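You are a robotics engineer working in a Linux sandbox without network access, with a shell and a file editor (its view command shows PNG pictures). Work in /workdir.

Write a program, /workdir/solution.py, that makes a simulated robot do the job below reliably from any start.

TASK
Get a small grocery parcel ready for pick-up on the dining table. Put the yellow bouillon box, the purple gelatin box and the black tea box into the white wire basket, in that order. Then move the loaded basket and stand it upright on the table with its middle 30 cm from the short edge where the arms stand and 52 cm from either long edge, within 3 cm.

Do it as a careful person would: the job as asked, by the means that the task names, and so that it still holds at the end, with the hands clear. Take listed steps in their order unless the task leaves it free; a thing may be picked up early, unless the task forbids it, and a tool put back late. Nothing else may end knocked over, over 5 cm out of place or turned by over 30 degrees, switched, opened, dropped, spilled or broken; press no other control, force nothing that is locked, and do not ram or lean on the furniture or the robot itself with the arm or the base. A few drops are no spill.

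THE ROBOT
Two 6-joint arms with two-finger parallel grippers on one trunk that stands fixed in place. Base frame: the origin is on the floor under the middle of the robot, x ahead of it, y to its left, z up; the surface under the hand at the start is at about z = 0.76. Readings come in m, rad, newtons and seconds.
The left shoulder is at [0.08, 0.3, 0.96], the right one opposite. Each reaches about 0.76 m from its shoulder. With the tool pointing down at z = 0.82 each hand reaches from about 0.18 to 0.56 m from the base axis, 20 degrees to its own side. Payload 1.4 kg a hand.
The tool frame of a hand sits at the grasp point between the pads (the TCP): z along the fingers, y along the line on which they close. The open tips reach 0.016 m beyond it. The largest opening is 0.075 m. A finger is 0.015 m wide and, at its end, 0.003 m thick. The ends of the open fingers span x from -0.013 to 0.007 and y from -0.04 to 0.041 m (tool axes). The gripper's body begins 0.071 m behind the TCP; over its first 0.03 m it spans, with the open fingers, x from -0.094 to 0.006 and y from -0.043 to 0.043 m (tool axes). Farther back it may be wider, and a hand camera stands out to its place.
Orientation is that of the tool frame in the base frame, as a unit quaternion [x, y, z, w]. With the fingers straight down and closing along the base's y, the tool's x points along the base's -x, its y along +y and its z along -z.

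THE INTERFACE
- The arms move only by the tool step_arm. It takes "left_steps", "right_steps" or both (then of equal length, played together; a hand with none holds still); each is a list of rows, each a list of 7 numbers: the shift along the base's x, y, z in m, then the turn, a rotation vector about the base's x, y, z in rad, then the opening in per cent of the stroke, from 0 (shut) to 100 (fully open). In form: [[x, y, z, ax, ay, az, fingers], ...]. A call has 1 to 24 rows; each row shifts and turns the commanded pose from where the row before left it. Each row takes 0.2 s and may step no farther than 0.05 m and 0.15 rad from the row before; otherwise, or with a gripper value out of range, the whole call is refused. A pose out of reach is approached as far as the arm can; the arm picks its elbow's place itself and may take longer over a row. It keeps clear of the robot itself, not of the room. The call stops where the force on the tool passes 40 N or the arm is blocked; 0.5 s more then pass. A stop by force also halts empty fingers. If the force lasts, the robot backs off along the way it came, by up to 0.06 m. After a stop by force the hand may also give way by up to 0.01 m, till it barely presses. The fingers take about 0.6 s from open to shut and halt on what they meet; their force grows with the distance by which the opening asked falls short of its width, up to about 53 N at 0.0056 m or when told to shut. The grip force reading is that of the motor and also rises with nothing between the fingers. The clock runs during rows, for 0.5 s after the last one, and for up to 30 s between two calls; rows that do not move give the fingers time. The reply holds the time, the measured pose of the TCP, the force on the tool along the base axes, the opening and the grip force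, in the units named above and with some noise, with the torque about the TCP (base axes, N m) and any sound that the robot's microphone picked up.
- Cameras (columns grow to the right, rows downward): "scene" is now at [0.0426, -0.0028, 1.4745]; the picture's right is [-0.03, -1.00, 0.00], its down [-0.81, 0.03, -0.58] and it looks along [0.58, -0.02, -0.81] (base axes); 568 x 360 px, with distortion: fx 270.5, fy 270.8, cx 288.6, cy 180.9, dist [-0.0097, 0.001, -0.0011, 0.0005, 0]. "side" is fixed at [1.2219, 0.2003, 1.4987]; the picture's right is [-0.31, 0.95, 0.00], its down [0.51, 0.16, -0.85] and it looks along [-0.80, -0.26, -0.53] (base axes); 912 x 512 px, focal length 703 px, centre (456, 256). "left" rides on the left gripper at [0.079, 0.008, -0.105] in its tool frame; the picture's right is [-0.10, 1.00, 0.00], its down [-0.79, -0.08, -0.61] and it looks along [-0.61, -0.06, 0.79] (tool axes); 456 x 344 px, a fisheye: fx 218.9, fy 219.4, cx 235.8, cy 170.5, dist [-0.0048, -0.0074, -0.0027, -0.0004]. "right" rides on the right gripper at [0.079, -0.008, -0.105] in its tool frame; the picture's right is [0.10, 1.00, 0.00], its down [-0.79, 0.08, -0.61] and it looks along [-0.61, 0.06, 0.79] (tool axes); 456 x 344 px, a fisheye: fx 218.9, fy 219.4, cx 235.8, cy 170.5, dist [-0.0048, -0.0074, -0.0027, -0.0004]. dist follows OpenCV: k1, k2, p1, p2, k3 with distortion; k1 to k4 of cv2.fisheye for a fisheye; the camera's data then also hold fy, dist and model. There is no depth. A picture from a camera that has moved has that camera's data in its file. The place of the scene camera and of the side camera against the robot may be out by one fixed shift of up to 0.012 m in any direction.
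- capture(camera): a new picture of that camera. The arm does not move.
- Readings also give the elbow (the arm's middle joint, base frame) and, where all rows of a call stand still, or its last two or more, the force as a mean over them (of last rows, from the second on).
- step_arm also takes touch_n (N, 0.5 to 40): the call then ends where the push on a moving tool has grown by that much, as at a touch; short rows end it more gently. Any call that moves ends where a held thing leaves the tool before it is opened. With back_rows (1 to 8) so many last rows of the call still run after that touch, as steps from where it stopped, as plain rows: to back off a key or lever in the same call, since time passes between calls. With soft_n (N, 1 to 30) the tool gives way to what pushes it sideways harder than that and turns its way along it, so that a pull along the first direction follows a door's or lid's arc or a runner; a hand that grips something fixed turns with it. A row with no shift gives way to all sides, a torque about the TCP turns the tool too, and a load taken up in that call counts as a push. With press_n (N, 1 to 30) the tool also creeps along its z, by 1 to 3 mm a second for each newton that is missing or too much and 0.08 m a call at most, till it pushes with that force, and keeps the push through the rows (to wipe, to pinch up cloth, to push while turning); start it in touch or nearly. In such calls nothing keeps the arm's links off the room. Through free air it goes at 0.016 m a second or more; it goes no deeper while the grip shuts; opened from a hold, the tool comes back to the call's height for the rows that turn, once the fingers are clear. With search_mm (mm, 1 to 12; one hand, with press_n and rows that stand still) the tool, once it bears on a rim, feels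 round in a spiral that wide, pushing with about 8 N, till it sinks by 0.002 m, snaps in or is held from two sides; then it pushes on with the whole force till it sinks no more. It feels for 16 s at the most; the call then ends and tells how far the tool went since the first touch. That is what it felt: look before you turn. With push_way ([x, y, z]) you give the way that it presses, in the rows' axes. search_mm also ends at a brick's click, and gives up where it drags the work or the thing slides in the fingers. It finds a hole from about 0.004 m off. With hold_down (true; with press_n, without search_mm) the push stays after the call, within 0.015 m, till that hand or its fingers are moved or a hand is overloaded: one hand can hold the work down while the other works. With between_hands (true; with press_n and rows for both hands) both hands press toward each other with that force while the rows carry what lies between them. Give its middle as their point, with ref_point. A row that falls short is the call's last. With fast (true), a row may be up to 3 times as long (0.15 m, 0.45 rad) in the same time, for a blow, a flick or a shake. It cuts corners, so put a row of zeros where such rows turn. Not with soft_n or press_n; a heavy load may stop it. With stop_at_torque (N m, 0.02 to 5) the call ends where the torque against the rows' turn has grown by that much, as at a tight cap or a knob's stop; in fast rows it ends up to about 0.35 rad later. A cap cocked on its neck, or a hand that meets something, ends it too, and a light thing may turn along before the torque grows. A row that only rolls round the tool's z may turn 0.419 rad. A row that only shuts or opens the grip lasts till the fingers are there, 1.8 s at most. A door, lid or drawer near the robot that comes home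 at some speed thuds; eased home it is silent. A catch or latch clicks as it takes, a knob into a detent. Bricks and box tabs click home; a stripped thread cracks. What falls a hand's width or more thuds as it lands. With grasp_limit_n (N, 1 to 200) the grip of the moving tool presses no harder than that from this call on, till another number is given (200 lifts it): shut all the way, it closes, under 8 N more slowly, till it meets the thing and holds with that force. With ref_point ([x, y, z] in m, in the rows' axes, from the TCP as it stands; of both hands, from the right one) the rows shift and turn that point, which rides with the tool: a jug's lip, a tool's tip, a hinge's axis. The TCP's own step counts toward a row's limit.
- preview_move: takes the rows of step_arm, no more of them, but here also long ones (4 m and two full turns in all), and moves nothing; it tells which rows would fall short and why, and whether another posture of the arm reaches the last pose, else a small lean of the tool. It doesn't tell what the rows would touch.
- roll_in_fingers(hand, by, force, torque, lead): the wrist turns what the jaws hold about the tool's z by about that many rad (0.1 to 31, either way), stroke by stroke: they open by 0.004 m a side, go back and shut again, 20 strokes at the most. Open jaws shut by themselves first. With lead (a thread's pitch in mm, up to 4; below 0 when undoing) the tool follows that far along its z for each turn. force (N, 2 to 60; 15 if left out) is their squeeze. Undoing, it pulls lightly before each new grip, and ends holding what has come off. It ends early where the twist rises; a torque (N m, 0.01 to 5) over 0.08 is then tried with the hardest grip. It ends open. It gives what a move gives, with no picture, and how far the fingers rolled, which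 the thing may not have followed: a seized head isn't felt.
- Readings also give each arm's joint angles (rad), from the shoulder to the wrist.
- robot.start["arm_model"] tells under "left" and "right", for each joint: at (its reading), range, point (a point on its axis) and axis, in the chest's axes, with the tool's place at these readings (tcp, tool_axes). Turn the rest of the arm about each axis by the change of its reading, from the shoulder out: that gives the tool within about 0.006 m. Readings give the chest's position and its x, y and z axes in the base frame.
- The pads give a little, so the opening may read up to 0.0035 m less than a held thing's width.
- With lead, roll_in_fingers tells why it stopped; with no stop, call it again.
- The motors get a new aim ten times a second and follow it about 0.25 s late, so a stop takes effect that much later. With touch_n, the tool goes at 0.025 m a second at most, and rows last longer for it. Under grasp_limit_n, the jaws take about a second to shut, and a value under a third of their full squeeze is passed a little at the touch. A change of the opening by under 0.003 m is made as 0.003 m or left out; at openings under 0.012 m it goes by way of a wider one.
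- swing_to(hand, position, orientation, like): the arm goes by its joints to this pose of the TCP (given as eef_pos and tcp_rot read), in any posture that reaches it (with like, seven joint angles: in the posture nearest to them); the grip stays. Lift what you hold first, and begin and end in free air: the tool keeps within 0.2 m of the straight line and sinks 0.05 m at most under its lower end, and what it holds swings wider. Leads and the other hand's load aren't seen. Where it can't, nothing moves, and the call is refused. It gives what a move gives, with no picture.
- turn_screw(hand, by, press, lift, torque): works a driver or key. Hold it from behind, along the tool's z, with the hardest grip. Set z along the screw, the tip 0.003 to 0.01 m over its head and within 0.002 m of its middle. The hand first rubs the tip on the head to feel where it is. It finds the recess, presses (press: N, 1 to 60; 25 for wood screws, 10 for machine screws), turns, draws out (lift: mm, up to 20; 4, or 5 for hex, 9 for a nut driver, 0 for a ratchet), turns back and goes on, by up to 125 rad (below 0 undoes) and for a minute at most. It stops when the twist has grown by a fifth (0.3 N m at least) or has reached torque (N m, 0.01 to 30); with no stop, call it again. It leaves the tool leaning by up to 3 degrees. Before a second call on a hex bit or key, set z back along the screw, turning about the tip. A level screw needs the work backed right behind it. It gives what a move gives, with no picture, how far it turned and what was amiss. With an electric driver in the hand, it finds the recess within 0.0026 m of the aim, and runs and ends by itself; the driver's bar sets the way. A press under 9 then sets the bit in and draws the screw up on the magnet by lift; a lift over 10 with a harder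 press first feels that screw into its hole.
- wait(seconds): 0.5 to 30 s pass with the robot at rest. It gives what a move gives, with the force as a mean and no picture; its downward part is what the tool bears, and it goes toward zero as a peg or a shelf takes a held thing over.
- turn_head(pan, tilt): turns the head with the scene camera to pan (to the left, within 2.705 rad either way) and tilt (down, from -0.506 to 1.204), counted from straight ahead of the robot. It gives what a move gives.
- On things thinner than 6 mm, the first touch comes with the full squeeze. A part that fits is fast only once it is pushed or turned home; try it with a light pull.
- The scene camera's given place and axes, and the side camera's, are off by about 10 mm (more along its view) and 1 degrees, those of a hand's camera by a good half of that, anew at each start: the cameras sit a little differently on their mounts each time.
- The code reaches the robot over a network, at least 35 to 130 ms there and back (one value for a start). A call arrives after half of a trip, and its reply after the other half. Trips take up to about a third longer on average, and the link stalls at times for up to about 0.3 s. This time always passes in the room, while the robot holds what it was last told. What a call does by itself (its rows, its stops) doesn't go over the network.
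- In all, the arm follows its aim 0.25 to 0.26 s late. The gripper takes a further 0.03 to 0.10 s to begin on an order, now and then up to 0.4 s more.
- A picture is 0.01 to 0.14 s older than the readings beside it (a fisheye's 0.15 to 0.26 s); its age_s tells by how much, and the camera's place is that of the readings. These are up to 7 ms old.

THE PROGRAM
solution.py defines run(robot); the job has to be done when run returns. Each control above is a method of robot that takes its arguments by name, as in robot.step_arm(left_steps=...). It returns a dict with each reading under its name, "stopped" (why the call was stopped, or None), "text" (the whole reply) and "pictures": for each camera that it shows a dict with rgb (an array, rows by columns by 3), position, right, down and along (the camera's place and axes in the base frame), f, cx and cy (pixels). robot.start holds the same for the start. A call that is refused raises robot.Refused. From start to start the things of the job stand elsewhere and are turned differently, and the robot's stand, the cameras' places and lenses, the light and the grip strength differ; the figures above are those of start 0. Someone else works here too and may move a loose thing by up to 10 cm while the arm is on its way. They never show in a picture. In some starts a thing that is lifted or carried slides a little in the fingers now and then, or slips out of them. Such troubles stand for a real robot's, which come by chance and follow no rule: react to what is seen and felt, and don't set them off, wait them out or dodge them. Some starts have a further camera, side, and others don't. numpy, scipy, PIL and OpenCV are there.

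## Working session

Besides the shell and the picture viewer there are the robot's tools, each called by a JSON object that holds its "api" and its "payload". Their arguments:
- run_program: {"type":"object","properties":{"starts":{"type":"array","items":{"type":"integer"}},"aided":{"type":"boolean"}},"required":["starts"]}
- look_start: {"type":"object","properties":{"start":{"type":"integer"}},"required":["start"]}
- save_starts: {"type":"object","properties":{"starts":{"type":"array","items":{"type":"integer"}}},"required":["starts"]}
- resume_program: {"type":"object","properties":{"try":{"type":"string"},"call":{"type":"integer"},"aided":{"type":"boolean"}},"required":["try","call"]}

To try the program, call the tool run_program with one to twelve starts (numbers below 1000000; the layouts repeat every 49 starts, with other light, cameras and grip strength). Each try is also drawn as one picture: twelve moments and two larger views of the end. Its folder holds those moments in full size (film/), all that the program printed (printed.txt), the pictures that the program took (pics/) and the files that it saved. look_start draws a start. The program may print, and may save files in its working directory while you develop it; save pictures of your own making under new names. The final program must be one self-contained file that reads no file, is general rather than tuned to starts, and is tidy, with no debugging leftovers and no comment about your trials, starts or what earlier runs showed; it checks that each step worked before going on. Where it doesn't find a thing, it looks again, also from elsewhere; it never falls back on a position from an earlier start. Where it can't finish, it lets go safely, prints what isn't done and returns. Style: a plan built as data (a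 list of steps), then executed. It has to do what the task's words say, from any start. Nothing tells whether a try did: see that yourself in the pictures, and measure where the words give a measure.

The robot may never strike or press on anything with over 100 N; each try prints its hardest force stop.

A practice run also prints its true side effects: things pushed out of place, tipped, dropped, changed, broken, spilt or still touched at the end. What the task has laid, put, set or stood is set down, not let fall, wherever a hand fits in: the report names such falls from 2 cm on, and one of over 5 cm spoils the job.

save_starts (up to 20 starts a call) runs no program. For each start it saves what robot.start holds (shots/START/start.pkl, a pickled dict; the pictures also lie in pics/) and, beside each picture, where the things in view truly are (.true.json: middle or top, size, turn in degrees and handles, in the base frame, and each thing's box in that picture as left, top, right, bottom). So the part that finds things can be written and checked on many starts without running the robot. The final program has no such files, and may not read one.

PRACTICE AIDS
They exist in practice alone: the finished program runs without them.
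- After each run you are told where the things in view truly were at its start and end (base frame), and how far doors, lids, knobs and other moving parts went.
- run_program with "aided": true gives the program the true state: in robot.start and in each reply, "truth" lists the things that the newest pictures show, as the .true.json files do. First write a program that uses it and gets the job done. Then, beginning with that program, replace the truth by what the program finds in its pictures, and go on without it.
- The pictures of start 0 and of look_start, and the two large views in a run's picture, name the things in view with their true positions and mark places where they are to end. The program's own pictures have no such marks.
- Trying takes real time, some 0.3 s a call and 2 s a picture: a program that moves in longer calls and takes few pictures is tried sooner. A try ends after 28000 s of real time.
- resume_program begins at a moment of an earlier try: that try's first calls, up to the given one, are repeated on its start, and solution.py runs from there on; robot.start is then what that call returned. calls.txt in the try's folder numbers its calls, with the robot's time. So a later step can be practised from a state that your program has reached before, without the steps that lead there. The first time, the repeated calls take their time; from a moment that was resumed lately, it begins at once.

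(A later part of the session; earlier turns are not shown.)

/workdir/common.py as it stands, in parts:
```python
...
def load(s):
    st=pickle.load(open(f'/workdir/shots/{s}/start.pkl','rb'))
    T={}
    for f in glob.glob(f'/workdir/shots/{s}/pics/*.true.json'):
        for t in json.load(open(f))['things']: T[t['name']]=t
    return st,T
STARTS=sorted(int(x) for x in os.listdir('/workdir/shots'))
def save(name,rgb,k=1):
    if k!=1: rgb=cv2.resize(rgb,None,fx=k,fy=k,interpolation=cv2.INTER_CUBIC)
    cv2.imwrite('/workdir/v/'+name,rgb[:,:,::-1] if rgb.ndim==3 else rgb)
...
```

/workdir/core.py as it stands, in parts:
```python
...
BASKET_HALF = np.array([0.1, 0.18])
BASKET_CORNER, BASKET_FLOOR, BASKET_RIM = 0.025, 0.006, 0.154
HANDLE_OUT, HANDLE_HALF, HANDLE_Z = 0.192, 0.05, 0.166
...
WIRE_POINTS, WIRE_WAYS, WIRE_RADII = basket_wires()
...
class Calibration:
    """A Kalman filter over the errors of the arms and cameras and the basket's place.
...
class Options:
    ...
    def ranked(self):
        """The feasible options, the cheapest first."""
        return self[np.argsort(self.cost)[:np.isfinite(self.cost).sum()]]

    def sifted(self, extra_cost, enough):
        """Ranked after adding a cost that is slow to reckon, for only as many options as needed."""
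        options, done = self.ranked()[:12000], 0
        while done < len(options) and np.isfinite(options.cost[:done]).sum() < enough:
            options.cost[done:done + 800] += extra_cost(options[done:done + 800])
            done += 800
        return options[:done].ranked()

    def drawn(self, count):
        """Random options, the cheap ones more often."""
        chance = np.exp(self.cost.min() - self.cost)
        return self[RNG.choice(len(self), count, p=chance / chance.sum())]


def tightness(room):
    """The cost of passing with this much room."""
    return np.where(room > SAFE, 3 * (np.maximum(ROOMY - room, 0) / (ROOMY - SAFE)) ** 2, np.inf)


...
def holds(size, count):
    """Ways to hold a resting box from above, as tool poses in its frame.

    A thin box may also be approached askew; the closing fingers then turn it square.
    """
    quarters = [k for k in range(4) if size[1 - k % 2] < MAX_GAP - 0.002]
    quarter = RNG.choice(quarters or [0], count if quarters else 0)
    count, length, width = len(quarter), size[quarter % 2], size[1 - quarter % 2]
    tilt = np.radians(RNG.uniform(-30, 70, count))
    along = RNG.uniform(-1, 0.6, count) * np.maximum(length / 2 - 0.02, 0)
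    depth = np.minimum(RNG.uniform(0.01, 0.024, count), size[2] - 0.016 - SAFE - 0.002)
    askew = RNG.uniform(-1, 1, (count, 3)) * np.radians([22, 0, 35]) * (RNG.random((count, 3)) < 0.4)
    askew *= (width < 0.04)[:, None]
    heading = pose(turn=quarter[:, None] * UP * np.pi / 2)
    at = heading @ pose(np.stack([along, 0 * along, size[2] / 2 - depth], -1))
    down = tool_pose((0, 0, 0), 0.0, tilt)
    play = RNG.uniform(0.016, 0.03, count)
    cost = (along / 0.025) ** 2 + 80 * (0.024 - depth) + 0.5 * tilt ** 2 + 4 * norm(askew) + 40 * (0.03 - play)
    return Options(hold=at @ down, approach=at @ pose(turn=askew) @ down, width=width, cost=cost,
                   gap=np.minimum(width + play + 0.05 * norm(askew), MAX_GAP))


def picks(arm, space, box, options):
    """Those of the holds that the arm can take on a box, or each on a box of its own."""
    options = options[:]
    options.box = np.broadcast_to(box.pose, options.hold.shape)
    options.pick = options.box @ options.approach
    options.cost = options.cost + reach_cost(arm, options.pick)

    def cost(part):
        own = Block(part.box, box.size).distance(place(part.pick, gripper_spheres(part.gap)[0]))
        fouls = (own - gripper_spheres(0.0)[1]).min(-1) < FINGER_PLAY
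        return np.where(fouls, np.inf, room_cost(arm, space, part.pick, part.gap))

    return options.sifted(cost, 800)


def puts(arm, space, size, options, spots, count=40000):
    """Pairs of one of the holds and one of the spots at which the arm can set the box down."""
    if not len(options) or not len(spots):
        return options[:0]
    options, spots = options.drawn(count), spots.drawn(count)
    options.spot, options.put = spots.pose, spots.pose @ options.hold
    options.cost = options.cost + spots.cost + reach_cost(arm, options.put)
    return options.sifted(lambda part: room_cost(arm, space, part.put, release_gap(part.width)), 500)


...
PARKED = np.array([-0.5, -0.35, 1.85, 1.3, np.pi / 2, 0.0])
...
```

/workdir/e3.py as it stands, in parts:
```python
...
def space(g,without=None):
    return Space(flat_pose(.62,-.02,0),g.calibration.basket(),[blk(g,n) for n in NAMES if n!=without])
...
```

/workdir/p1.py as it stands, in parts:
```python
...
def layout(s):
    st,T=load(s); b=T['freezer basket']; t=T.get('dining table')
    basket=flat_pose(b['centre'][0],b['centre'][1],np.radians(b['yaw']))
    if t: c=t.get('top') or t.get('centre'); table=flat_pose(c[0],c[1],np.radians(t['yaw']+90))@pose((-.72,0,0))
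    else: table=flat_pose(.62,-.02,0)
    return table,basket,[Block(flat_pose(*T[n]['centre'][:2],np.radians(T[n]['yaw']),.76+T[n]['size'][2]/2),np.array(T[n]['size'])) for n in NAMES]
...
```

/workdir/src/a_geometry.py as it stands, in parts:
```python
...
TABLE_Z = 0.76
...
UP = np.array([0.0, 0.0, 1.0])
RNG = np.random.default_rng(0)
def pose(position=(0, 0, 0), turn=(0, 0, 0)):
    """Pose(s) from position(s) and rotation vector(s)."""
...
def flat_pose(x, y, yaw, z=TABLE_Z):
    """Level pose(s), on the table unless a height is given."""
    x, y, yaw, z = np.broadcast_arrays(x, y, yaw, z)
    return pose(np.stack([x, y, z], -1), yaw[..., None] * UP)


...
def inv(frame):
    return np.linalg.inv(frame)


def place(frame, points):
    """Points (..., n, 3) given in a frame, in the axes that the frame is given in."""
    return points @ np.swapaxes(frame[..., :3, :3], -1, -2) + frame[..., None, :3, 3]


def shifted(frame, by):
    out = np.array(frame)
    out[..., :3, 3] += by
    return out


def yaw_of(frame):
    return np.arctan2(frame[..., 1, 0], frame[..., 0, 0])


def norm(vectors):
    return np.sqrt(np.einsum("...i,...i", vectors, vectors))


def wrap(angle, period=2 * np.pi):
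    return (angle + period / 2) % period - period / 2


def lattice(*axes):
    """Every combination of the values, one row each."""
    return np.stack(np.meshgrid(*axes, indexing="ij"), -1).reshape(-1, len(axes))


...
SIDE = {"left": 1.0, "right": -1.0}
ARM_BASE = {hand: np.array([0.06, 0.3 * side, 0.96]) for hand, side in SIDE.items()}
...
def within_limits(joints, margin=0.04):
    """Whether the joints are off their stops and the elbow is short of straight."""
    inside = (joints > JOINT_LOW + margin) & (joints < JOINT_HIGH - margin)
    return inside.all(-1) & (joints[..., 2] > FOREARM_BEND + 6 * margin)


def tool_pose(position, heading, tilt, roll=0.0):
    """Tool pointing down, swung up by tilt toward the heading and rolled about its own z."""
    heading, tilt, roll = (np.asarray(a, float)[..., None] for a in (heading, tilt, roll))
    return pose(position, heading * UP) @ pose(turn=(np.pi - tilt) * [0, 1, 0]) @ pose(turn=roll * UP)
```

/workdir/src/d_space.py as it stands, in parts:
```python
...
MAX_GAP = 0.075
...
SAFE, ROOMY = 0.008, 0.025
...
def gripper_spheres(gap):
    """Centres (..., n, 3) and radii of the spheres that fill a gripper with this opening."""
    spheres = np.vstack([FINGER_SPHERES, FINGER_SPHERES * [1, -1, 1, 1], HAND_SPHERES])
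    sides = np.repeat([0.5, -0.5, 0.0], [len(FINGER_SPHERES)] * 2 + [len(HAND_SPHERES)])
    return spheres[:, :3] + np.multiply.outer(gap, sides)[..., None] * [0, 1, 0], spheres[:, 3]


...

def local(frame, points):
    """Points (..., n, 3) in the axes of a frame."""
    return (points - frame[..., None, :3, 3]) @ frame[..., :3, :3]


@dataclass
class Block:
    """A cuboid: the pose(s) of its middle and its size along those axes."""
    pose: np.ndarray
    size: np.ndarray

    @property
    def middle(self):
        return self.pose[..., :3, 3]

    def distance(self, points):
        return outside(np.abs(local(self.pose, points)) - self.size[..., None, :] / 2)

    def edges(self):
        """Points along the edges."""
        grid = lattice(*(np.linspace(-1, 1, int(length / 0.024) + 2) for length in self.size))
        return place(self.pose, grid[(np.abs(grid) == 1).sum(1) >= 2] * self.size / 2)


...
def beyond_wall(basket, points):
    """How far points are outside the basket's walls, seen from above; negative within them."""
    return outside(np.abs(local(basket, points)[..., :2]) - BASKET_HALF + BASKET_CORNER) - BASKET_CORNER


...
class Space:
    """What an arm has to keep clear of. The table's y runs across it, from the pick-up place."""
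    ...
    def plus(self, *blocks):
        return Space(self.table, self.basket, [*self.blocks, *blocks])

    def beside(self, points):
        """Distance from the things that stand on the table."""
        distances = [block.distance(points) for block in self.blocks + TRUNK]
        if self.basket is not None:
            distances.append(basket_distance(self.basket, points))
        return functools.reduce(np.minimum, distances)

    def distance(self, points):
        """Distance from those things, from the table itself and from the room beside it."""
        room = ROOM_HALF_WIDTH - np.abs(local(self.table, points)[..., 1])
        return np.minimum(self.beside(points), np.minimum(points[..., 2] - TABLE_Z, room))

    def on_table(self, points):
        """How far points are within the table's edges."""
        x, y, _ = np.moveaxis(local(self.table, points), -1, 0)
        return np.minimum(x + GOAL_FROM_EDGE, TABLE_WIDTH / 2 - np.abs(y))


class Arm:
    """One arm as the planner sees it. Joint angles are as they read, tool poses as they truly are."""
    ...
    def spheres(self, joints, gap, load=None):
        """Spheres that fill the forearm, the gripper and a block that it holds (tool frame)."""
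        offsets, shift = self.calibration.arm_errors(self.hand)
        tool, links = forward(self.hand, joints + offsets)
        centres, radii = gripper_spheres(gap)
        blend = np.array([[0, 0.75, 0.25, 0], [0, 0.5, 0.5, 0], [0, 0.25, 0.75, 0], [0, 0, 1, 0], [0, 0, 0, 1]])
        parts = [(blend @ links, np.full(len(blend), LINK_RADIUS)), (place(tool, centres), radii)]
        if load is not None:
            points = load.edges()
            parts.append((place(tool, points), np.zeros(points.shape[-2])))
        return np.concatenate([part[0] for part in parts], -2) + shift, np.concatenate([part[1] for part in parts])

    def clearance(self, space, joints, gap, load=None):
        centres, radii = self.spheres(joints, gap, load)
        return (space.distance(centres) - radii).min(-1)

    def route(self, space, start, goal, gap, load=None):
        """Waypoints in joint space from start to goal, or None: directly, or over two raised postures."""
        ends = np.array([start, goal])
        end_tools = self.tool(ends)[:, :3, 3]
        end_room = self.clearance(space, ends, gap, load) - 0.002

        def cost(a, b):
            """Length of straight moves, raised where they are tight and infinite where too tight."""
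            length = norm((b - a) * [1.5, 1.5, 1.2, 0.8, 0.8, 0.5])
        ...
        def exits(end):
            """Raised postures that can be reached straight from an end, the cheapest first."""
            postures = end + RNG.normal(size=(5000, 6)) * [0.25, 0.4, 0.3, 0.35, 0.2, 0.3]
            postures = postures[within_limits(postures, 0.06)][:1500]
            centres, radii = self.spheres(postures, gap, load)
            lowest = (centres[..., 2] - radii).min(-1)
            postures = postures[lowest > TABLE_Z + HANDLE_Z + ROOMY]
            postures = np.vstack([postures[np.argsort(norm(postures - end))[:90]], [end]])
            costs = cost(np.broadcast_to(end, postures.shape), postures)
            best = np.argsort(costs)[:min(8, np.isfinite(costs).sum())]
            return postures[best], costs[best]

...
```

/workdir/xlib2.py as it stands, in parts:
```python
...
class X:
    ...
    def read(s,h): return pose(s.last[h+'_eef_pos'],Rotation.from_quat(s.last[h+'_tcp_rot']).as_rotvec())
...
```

```bash
cd /workdir; python3 - <<'EOF'
p='/workdir/src/d_space.py'; s=open(p).read()
s=s.replace('''    def edges(self):
        """Points along the edges."""
        grid = lattice(*(np.linspace(-1, 1, int(length / 0.024) + 2) for length in self.size))
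        return place(self.pose, grid[(np.abs(grid) == 1).sum(1) >= 2] * self.size / 2)
''','''    def grid(self):
        return lattice(*(np.linspace(-1, 1, int(length / 0.026) + 2) for length in self.size))

    def footprint(self):
        """Points all over the underside."""
        grid = self.grid()
        return place(self.pose, grid[grid[:, 2] == -1] * self.size / 2)

    def frame(self):
        """Points along the edges and over the underside."""
        grid = self.grid()
        return place(self.pose, grid[((np.abs(grid) == 1).sum(1) >= 2) | (grid[:, 2] == -1)] * self.size / 2)
''').replace("points = load.edges()","points = load.frame()")
s=s.replace('''    def route(self''','''    def is_raised(self, joints, gap, load=None):
        """Whether the whole hand is higher than anything on the table."""
        centres, radii = self.spheres(joints, gap, load)
        return (centres[..., 2] - radii).min(-1) > TABLE_Z + HANDLE_Z + ROOMY

    def route(self''')
s=s.replace('''            centres, radii = self.spheres(postures, gap, load)
            lowest = (centres[..., 2] - radii).min(-1)
            postures = postures[lowest > TABLE_Z + HANDLE_Z + ROOMY]
''','''            postures = postures[self.is_raised(postures, gap, load)]
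''')
open(p,'w').write(s)
EOF
cat > src/e_plans.py <<'EOF'
# ---------------------------------------------------------------------------- planning

STANDOFF = 0.045
FINGER_PLAY = 0.0045
FINGERTIP = np.array([-0.001, 0.0, 0.013])
HANDLE_GAP, HANDLE_STANDOFF, CARRY_HEIGHT = 0.04, 0.045, 0.022
CAMERA_AT, CAMERA_WAY = np.array([0.079, 0.0, -0.105]), np.array([-0.35, 0.0, 0.937])


class Options:
    """Arrays with one row for each option, among them its cost, which are sifted together."""

    def __init__(self, **columns):
        self.__dict__.update(columns)

    def __len__(self):
        return np.size(self.cost)

    def __getitem__(self, rows):
        return Options(**{name: column[rows] for name, column in vars(self).items()})

    def costing(self, extra, **columns):
        """The same options with a further cost and further columns."""
        return Options(**{**vars(self), **columns, "cost": self.cost + extra})

    def ranked(self):
        """The feasible options, the cheapest first."""
        return self[np.argsort(self.cost)[:np.isfinite(self.cost).sum()]]

    def sifted(self, extra_cost, enough):
        """Ranked after adding a cost that is slow to reckon, for only as many options as needed."""
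        options, done = self.ranked()[:8000], 0
        while done < len(options) and np.isfinite(options.cost[:done]).sum() < enough:
            options.cost[done:done + 800] += extra_cost(options[done:done + 800])
            done += 800
        return options[:done].ranked()

    def drawn(self, count):
        """Random options, the cheap ones more often."""
        chance = 1 / (1 + self.cost - self.cost.min()) ** 2
        return self[RNG.choice(len(self), count, p=chance / chance.sum())]


def barred(condition):
    return np.where(condition, np.inf, 0.0)


def tightness(room):
    """The cost of passing with this much room."""
    return 3 * (np.maximum(ROOMY - room, 0) / (ROOMY - SAFE)) ** 2 + barred(~(room > SAFE))


def reach_cost(arm, tools):
    """The cost of a series of tool poses (first axis): infinite out of reach, high near its limits."""
    joints = arm.joints(tools)
    return sum(np.where(within_limits(joints, margin).all(0), 0.0, penalty)
               for margin, penalty in ((0.04, np.inf), (0.06, 0.5), (0.09, 0.3)))


def room_cost(arm, space, tools, gap):
    """The cost of how little room there is at a series of tool poses (first axis)."""
    return tightness(arm.clearance(space, arm.joints(tools), gap).min(0))


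def descent(tools):
    """The straight way down to tool poses."""
    return np.stack([shifted(tools, rise * UP) for rise in (STANDOFF, STANDOFF / 2, 0)])


def release_gap(width):
    return np.minimum(width + 0.016, MAX_GAP)


def viewpoints(arm, space, target):
    """Raised postures from which the hand's camera sees a point, the near and well-aimed first."""
    joints = RNG.uniform([-0.9, -0.6, 0.6, 0.0, 0.6, -1.7], [1.3, 1.1, 2.4, 1.45, 2.5, 1.7], (60000, 6))
    tools = arm.tool(joints)
    sight = target - place(tools, CAMERA_AT[None])[:, 0]
    aim = (sight * (tools[:, :3, :3] @ CAMERA_WAY)).sum(1) / norm(sight)
    astray = (tools[:, 0, 3] < 0.25) | (tools[:, 1, 3] * SIDE[arm.hand] < -0.07) | (tools[:, 2, 3] < 0.96)
    options = Options(joints=joints, cost=10 * norm(sight) + 10 * (1 - aim) + barred(astray | (aim < 0.92)))
    return options.sifted(lambda part: barred(~arm.is_raised(part.joints, MAX_GAP) | (
        arm.clearance(space, part.joints, MAX_GAP) < 1.5 * ROOMY)), 1000)


def holds(size, count, square=False):
    """Ways to hold a resting box from above, as tool poses in its frame.

    A thin box may also be approached askew; the closing fingers then turn it square.
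    """
    quarters = [k for k in range(4) if size[1 - k % 2] < MAX_GAP - 2 * FINGER_PLAY]
    quarter = RNG.choice(quarters or [0], count if quarters else 0)
    count, length, width = len(quarter), size[quarter % 2], size[1 - quarter % 2]
    tilt = np.radians(RNG.uniform(-30, 70, count))
    along = RNG.uniform(-1, 0.6, count) * np.maximum(length / 2 - 0.02, 0)
    depth = np.minimum(RNG.uniform(0.01, 0.024, count), size[2] - 0.016 - SAFE - 0.002)
    play = RNG.uniform(0.016, 0.03, count)
    askew = RNG.uniform(-1, 1, (count, 3)) * np.radians([24, 0, 35]) * (RNG.random((count, 3)) < 0.4)
    askew *= (width < 0.04)[:, None] * (not square)
    at = pose(turn=quarter[:, None] * UP * np.pi / 2) @ pose(np.stack([along, 0 * along, size[2] / 2 - depth], -1))
    down = tool_pose((0, 0, 0), 0.0, tilt)
    cost = (along / 0.025) ** 2 + 80 * (0.024 - depth) + 0.5 * tilt ** 2 + 4 * norm(askew) + 40 * (0.03 - play)
    return Options(hold=at @ down, approach=at @ pose(turn=askew) @ down, width=width, cost=cost,
                   gap=np.minimum(width + play + 0.05 * norm(askew), MAX_GAP))


def picks(arm, space, box, options):
    """Those of the holds that the arm can take on a box, or each on a box of its own."""
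    def cost(part):
        centres, radii = gripper_spheres(part.gap)
        play = (Block(np.eye(4), box.size).distance(place(part.approach, centres)) - radii).min(-1)
        return room_cost(arm, space, descent(part.pick), part.gap) + barred(play < FINGER_PLAY)

    pick = box.pose @ options.approach
    return options.costing(reach_cost(arm, descent(pick)), pick=pick).sifted(cost, 800)


def puts(arm, space, options, spots):
    """Pairs of one of the holds and one of the spots at which the arm can set the box down."""
    if not len(options) or not len(spots):
        return options[:0]
    options, spots = options.drawn(30000), spots.drawn(30000)
    put = spots.pose @ options.hold
    options = options.costing(spots.cost + reach_cost(arm, descent(put)), spot=spots.pose, put=put)
    return options.sifted(lambda part: room_cost(arm, space, descent(part.put), release_gap(part.width)), 400)


def basket_spots(space, size, reserved=()):
    """Where a box can stand in the basket, off the spheres that later boxes and hands will take up."""
    x, y, yaw = RNG.uniform(-1, 1, (3, 12000)) * np.r_[BASKET_HALF - 0.02, np.pi][:, None]
    spots = space.basket @ flat_pose(x, y, yaw, BASKET_FLOOR + size[2] / 2)
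    footprint = Block(spots, size).footprint()
    room = np.minimum(-beyond_wall(space.basket, footprint), space.beside(footprint)).min(-1)
    spots = Options(pose=spots, cost=tightness(room - 0.003)).ranked()
    for centres, radii in reserved:
        room = (Block(spots.pose, size).distance(centres) - radii).min(-1)
        spots = spots.costing(120 * np.maximum(ROOMY - room, 0))
    return spots


def elbow_room(space, block):
    """How far boxes that stand on the table are from its edges and from the other things."""
    footprint = block.footprint()
    room = np.minimum(beyond_wall(space.basket, footprint), space.beside(footprint))
    return np.minimum(room, space.on_table(footprint)).min(-1)


def table_spots(space, size):
    """Where a box can stand on the table."""
    x, y, yaw = RNG.uniform([0.25, -0.55, -np.pi], [0.7, 0.55, np.pi], (8000, 3)).T
    spots = flat_pose(x, y, yaw, TABLE_Z + size[2] / 2)
    return Options(pose=spots, cost=tightness(elbow_room(space, Block(spots, size)) / 2)).ranked()


@dataclass
class Transfer:
    """One pick and put, and where the box is to end in the basket after it or after one more."""
    arm: Arm
    way: Options
    last_arm: Arm
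    last_way: Options

    def room_needed(self, size):
        way = self.last_way
        return self.last_arm.spheres(self.last_arm.joints(way.put), release_gap(way.width), Block(inv(way.hold), size))


def plan_transfers(arms, space, box, reserved):
    """Transfers that bring a box into the basket, at once or by way of a new hold; the best first."""
    spots = basket_spots(space, box.size, reserved)
    grips = {arm: picks(arm, space, box, holds(box.size, 8000)) for arm in arms}
    plans = []
    for arm in arms:
        ways = puts(arm, space, grips[arm], spots)
        plans += [(ways.cost[i], Transfer(arm, ways[i], arm, ways[i])) for i in range(min(len(ways), 3))]
    if min((cost for cost, _ in plans), default=np.inf) > 4 and any(map(len, grips.values())):
        stages = table_spots(space, box.size)
        for last_arm in arms:
            last_ways = puts(last_arm, space, holds(box.size, 3000, square=True), spots)[:20]
            if not len(last_ways) or not len(stages):
                continue
            stage, last_ways = stages.drawn(8000), last_ways.drawn(8000)
            last_ways = picks(last_arm, space, Block(stage.pose, box.size), last_ways.costing(stage.cost, pose=stage.pose))
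            for arm in arms:
                ways = puts(arm, space, grips[arm], last_ways)
                for i in range(min(len(ways), 3)):
                    last_way = last_ways[norm(last_ways.pose[:, :3, 3] - ways.spot[i, :3, 3]).argmin()]
                    plans.append((ways.cost[i] + 2, Transfer(arm, ways[i], last_arm, last_way)))
    return [plan for _, plan in sorted(plans, key=lambda pair: pair[0])]


def awkwardness(arm, space, box):
    """How far boxes on the table are from lying where the arm can easily take them."""
    out = box.middle[..., :2] - ARM_BASE[arm.hand][:2]
    in_line = np.abs((out * box.pose[..., :2, box.size[:2].argmax()]).sum(-1)) / norm(out)
    beyond = norm(out) - 0.44 - 0.24 * in_line ** 2
    return np.maximum(beyond, 0.2 * beyond) + np.maximum(0.06 - elbow_room(space, box), 0)


def pushed(box, contact, travel):
    """The poses of a box while a fingertip that sticks to it at a point moves along (base frame)."""
    spread = (0.33 * norm(box.size[:2])) ** 2
    lever = local(box.pose, contact)[..., None] * [[1], [1], [0]]
    poses = [np.broadcast_to(box.pose, travel.shape[:-1] + (4, 4))]
    for _ in range(6):
        arm = (poses[-1][..., :3, :3] @ lever)[..., 0]
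        turn = np.cross(arm, travel / 6) / (spread + norm(arm) ** 2)[..., None]
        poses.append(moved(poses[-1], np.concatenate([travel / 6 - np.cross(turn, arm), turn], -1)))
    return np.array(poses[::2])


def pushes(arm, space, box, count=40000):
    """Low pushes with the shut fingertips that leave a box easier to take."""
    quarter = RNG.integers(0, 4, count)
    half, face = box.size[quarter % 2] / 2, box.size[1 - quarter % 2] / 2
    height = np.minimum(RNG.uniform(0.016, 0.03, count), np.minimum(0.8 * half, box.size[2] - 0.008))
    side = box.pose @ pose(turn=quarter[:, None] * UP * np.pi / 2)
    contact = place(side, np.stack([-half, RNG.uniform(-1, 1, count) * (face - 0.012),
                                    height - box.size[2] / 2], -1)[:, None])[:, 0]
    slant, length = np.radians(RNG.uniform(-28, 28, count)), RNG.uniform(0.02, 0.09, count)
    travel = (side @ pose(turn=slant[:, None] * UP))[:, :3, 0] * length[:, None]
    out = contact - ARM_BASE[arm.hand]
    tool = tool_pose(contact, np.arctan2(out[:, 1], out[:, 0]) + RNG.uniform(-0.7, 0.7, count),
                     RNG.uniform(0, 1.15, count), RNG.uniform(-1.7, 1.7, count)) @ pose(-FINGERTIP)
    touch, start = shifted(tool, -0.005 * side[:, :3, 0]), shifted(tool, -0.024 * side[:, :3, 0])
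    tools = np.array([shifted(start, 1.6 * STANDOFF * UP), start,
                      *(shifted(touch, share * travel) for share in np.linspace(0, 1, 4))])
    options = Options(tools=tools.swapaxes(0, 1), boxes=pushed(box, contact, travel).swapaxes(0, 1),
                      cost=reach_cost(arm, tools) + slant ** 2).ranked()
    after = Block(options.boxes[:, -1], box.size)
    gain = awkwardness(arm, space, box) - awkwardness(arm, space, after)
    options = options.costing(-40 * gain + barred(gain < 0.01) + tightness(elbow_room(space, after) + 0.005))

    def cost(part):
        tools, boxes = part.tools.swapaxes(0, 1), part.boxes.swapaxes(0, 1)
        centres, radii = gripper_spheres(0.0)
        room = Block(boxes[[0, 0, 0, 1, 2, 3]], box.size).distance(place(tools, centres)) - radii
        tips = centres[:, 2] > 0.01
        fouls = (room[..., ~tips].min(-1) < np.minimum(room[..., tips].min(-1), SAFE)).any(0)
        return room_cost(arm, space, tools, 0.0) + barred(fouls | (room[:2].min((0, 2)) < SAFE))

    return options.sifted(cost, 30)


def handle_holds(end, count):
    """Ways to pinch the handle at one end (1 or -1), as tool poses in the basket's frame."""
    along, lean, tilt = RNG.uniform([-0.03, 0.45, -1.25], [0.03, 0.95, 1.25], (count, 3)).T
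    at = pose(np.stack([along, np.full(count, end * HANDLE_OUT), np.full(count, HANDLE_Z)], -1),
              -end * lean[:, None] * [1, 0, 0])
    hold = at @ tool_pose((0, 0, 0), np.pi * RNG.integers(0, 2, count), tilt) @ pose((0, 0, 0.004))
    return Options(hold=hold, cost=(along / 0.012) ** 2 + 8 * (lean - np.pi / 4) ** 2 + 0.3 * tilt ** 2)


def basket_path(start, end, count):
    """The basket's poses on a level, straight way at carrying height."""
    return moved(shifted(start, CARRY_HEIGHT * UP), np.linspace(0, 1, count)[:, None] * difference(start, end))


def plan_carry(arms, space, targets):
    """The cheapest of the targets that both hands can carry the basket to, with their holds; or None."""
    back, plans = pose((0, 0, -HANDLE_STANDOFF)), []
    for i in range(len(targets)):
        target, grips = targets.pose[i], {}
        baskets = np.array([space.basket, *basket_path(space.basket, target, 5), target])
        if min(space.without_basket().beside(place(baskets, WIRE_POINTS)).min(),
               space.on_table(place(target, WIRE_POINTS)).min()) < 2 * SAFE:
            continue
        for arm in arms:
            options = handle_holds(SIDE[arm.hand] * np.sign(space.basket[1, 1]), 1500)
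            tools = baskets[:, None] @ options.hold
            tools = np.concatenate([tools[:1] @ back, tools, tools[-1:] @ back])
            options = options.costing(reach_cost(arm, tools), tools=tools.swapaxes(0, 1)).sifted(
                lambda part: room_cost(arm, space.without_basket(), part.tools.swapaxes(0, 1), HANDLE_GAP)
                + room_cost(arm, space, part.tools[None, :, 0], HANDLE_GAP), 1)
            if len(options):
                grips[arm.hand] = options[0]
        if len(grips) == len(arms):
            plans.append((targets.cost[i] + sum(grip.cost for grip in grips.values()), target, grips))
        if len(plans) == 4:
            break
    return min(plans, key=lambda plan: plan[0])[1:] if plans else None

EOF
python3 - <<'EOF'
p='/workdir/src/a_geometry.py'; s=open(p).read()
s=s.replace('''def yaw_of(''','''def local(frame, points):
    """Points (..., n, 3) in the axes of a frame."""
    return (points - frame[..., None, :3, 3]) @ frame[..., :3, :3]


def difference(start, end):
    """The shift and turn in the base's axes that lead from one pose to another."""
    return np.r_[end[:3, 3] - start[:3, 3], Rotation.from_matrix(end[:3, :3] @ start[:3, :3].T).as_rotvec()]


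def moved(frame, step):
    """Pose(s) after such a shift and turn."""
    return pose(frame[..., :3, 3] + step[..., :3], step[..., 3:]) @ shifted(frame, -frame[..., :3, 3])


def yaw_of(''')
open(p,'w').write(s)
p='/workdir/src/d_space.py'; s=open(p).read()
s=s.replace('''def local(frame, points):
    """Points (..., n, 3) in the axes of a frame."""
    return (points - frame[..., None, :3, 3]) @ frame[..., :3, :3]


''','')
s=s.replace('''    def beside(self''','''    def without_basket(self):
        return Space(self.table, None, self.blocks)

    def beside(self''')
open(p,'w').write(s)
EOF
cat > p2.py <<'EOF'
from p1 import *
cal=Calibration(); arms=[Arm(h,cal) for h in SIDE]; PARKED=np.array([-0.5, -0.35, 1.85, 1.3, np.pi / 2, 0.0])
for s in [int(a) for a in sys.argv[1:]] or STARTS[:-2]:
    table,basket,B=layout(s); t0=time.time(); out=f'{s:2d}'
    sp=lambda i:Space(table,basket,[b for j,b in enumerate(B) if j!=i])
    for i in range(3):
        out+=' |'
        for k in range(5):
            b=B[i]; res=[]
            for j in range(2,i,-1):
                p=plan_transfers(arms,Space(table,basket,B[:i]+B[j+1:]),B[j],res)
                if p: res.append(p[0].room_needed(B[j].size))
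            p=plan_transfers(arms,sp(i),b,res)
            if p:
                p=p[0]; a=p.arm; w=p.way; up=lambda T:a.joints(shifted(T,STANDOFF*UP))
                r=[a.route(sp(i).plus(b),PARKED,up(w.pick),w.gap),a.route(sp(i),up(w.pick),up(w.put),w.width,Block(inv(w.hold),b.size))]
                B[i]=Block(w.spot,b.size); r.append(a.route(sp(-1),up(w.put),PARKED,release_gap(w.width)))
                out+=f" {a.hand[0]}{w.cost:.1f}{'' if w.spot[2,3]-b.size[2]/2>.763 else 'T'}"+''.join('!' if x is None else '.' for x in r)
                if w.spot[2,3]-b.size[2]/2>.763: break
                continue
            P=[(o.cost[0],a.hand,o[0]) for a in arms for o in [pushes(a,sp(i),b)] if len(o)]
            if not P: out+=' NOPUSH'; break
            c,h,o=min(P,key=lambda x:x[0]); B[i]=Block(o.boxes[-1],b.size); out+=f' push{h[0]}({np.degrees(wrap(yaw_of(B[i].pose)-yaw_of(b.pose))):.0f})'
    yaw=yaw_of(basket)+np.radians([0,15,-15,30,-30,45,-45]); T=Options(pose=flat_pose(table[0,3],table[1,3],yaw),cost=abs(yaw-yaw[0]))
    c=plan_carry(arms,Space(table,basket,[]),T); out+=' | carry '+('NONE' if c is None else f"{np.degrees(yaw_of(c[0])):.0f} {c[1]['left'].cost:.1f} {c[1]['right'].cost:.1f}")
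    print(out,f'{time.time()-t0:.0f}s',flush=True)
EOF
export OMP_NUM_THREADS=1 OPENBLAS_NUM_THREADS=1; (timeout 560 python3 p2.py $(seq 0 24) > /tmp/a.txt 2>&1 & timeout 560 python3 p2.py $(seq 25 37) 39 40 41 42 43 45 46 47 48 > /tmp/b.txt 2>&1; wait); cat /tmp/a.txt /tmp/b.txt
```

```text
 0 | l4.4... | r3.5... | pushr(-32) NOPUSH | carry 0 0.1 0.2 9s
 1 | l3.3... | r3.9... | pushr(-44) pushl(-13) NOPUSH | carry 0 0.2 0.2 14s
 2 | l3.4... | r4.9... | r3.2T... r3.8... | carry 0 0.2 0.2 10s
 3 | l2.9... | r1.6... | r1.4... | carry 0 0.2 0.2 6s
 4 | l1.1T... r0.5... | r0.4... | pushr(41) r8.0T... l7.5... | carry 0 0.4 0.5 12s
 5 | l4.9... | r3.5... | r7.1T... r3.7... | carry 0 0.1 0.1 9s
 6 | r2.9... | r0.8... | pushr(31) NOPUSH | carry 0 0.5 0.4 6s
 7 | l0.7... | r0.1... | pushr(-27) NOPUSH | carry 0 0.1 0.2 6s
 8 | l4.4... | r3.9... | pushr(-42) pushl(-27) NOPUSH | carry 0 0.1 0.0 14s
 9 | l0.6... | r0.8... | pushr(42) pushr(8) NOPUSH | carry 0 0.2 0.1 6s
10 | l3.5... | r3.4... | NOPUSH | carry 0 0.1 0.2 7s
11 | l3.6... | r4.4T... l4.1... | pushr(-45) pushl(-17) pushl(-18) NOPUSH | carry 0 0.2 0.1 18s
12 | l4.8... | l5.0... | pushl(-40) pushr(33) pushl(-5) NOPUSH | carry -30 2.4 0.0 21s
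13 | l0.3... | r0.5... | pushr(47) pushr(20) NOPUSH | carry 0 0.4 0.4 9s
14 | r0.4... | r0.1... | pushr(49) pushr(23) NOPUSH | carry 0 0.1 0.1 10s
15 | l4.6... | r5.5... | pushr(-34) NOPUSH | carry 0 0.3 0.2 16s
16 | l4.7... | r3.2... | NOPUSH | carry 0 0.1 0.0 7s
17 | l2.2... | r2.9... | r0.5... | carry 0 0.2 0.2 5s
18 | l6.4... | r6.0... | pushr(-13) pushr(-18) pushr(6) NOPUSH | carry 0 0.4 0.4 15s
19 | l3.1... | r2.3... | r0.9... | carry 0 0.1 0.1 7s
20 | l4.6... | r3.3... | pushr(-10) NOPUSH | carry 0 0.1 0.1 11s
21 | l3.6T... l6.3... | r3.8... | pushr(-31) NOPUSH | carry 0 0.1 0.3 15s
22 | r3.6... | r3.2... | pushr(-13) NOPUSH | carry 0 0.2 0.2 6s
23 | l3.8... | r3.4... | pushr(-9) NOPUSH | carry 0 0.2 0.1 10s
24 | r3.6... | r4.1... | pushr(-35) NOPUSH | carry 0 0.1 0.1 11s
25 | l4.0... | r3.2... | NOPUSH | carry 0 0.1 0.1 8s
26 | l0.5... | r0.1... | pushr(-38) pushr(-18) NOPUSH | carry 0 0.2 0.1 10s
27 | l4.4... | r3.2... | r6.9T... l4.3... | carry 0 0.2 0.1 10s
28 | l1.9... | r2.0... | r0.8... | carry 0 0.4 0.4 6s
29 | l5.7... | r3.3... | pushr(1) NOPUSH | carry 0 0.3 0.1 9s
30 | l5.3... | r3.3... | pushr(53) NOPUSH | carry 0 0.1 0.1 10s
31 | l5.4... | l5.2... | pushr(46) NOPUSH | carry 0 0.1 0.1 13s
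32 | l2.8... | pushl(35) r5.1T... r4.5... | pushr(47) pushl(-10) NOPUSH | carry 0 0.1 0.1 20s
33 | l4.8... | r3.4... | r5.3T... l4.4T... l5.0T... l4.5T... l4.4T... | carry 0 0.1 0.1 20s
34 | l2.5... | r4.0... | pushr(7) NOPUSH | carry 0 0.1 0.3 9s
35 | r2.0... | r0.2... | pushr(47) pushr(39) pushr(-0) NOPUSH | carry 0 0.2 0.1 12s
36 | l1.3... | r4.8... | pushr(-11) NOPUSH | carry 0 0.1 0.1 9s
37 | l3.7... | r3.8... | pushr(42) pushl(-10) pushr(-2) pushl(-7) pushr(-3) | carry 0 0.1 0.1 17s
39 | l3.6... | r2.3... | r1.0... | carry 0 0.1 0.1 6s
40 | r1.6... | r2.6... | r0.3... | carry 0 0.1 0.2 6s
41 | r0.6... | r0.5... | pushr(14) NOPUSH | carry 0 0.1 0.2 5s
42 | l6.3... | l5.6... | r6.9T... pushr(41) pushr(20) r8.7T... l6.6... | carry 0 0.4 0.4 18s
43 | l3.8... | l2.5... | r0.9T... l0.8... | carry 0 0.2 0.2 8s
45 | l3.8... | r3.2... | pushr(-40) NOPUSH | carry 0 0.5 0.5 11s
46 | r6.0... | r8.4... | r3.3... | carry 0 0.2 0.1 10s
47 | l5.0... | r4.0... | pushr(39) NOPUSH | carry 0 0.1 0.2 11s
48 | l12.4... | l1.7... | pushl(-26) pushr(8) NOPUSH | carry 0 0.4 0.6 13s
```

```bash
cd /workdir; cat > draw.py <<'EOF'
import numpy as np,cv2
def canvas(): return np.full((330,420,3),255,np.uint8)
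def px(p): return np.round(np.c_[(.52-p[...,1].ravel())*400,(.95-p[...,0].ravel())*400]).astype(np.int32)
def rect(im,T,h,c):
    P=np.array([[1,1,0],[1,-1,0],[-1,-1,0],[-1,1,0]])*np.r_[h[:2],0]@T[:3,:3].T+T[:3,3]; cv2.polylines(im,[px(P)],True,c,1,cv2.LINE_AA)
def sph(im,C,R,c):
    for p,r,z in zip(px(C),R,C[:,2]):
        if r>0 and z-r<.93: cv2.circle(im,tuple(map(int,p)),max(int(r*400),1),c if z-r<.845 else (190,190,190),1)
COL=[(220,170,0),(150,0,200),(0,0,0)]
EOF
cat > p3.py <<'EOF'
from p1 import *; from draw import *
cal=Calibration(); arms=[Arm(h,cal) for h in SIDE]; ims=[]
for s in (10,16,25):
    table,basket,B=layout(s)
    for i in range(2):
        im=canvas(); rect(im,basket,BASKET_HALF,(0,0,255)); res=[]
        for j in range(2,i-1,-1):
            p=plan_transfers(arms,Space(table,basket,B[:i]+B[j+1:]),B[j],res); rect(im,B[j].pose,B[j].size/2,COL[j])
            if p: res.append(p[0].room_needed(B[j].size)); sph(im,*res[-1],COL[j]); rect(im,p[0].last_way.spot,B[j].size/2,COL[j]); print(s,i,j,p[0].way.cost)
        for j in range(i): rect(im,B[j].pose,B[j].size/2,COL[j])
        B[i]=Block(p[0].last_way.spot,B[i].size); ims.append(im)
save('a.png',grid(ims,2))
EOF
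python3 p3.py
```

```text
10 0 2 0.33516796822692657
10 0 1 2.9316780944104766
10 0 0 4.0748491470748744
10 1 2 0.5874820134720796
10 1 1 3.1982907703355203
16 0 2 0.18920002651825177
16 0 1 0.9124515958408658
16 0 0 4.653905054514777
16 1 2 0.38169771799935814
16 1 1 3.2052520032237735
25 0 2 0.390175616873186
25 0 1 0.5850973325372146
25 0 0 4.550627054401498
25 1 2 0.47815253812730796
25 1 1 3.218927447293997
```

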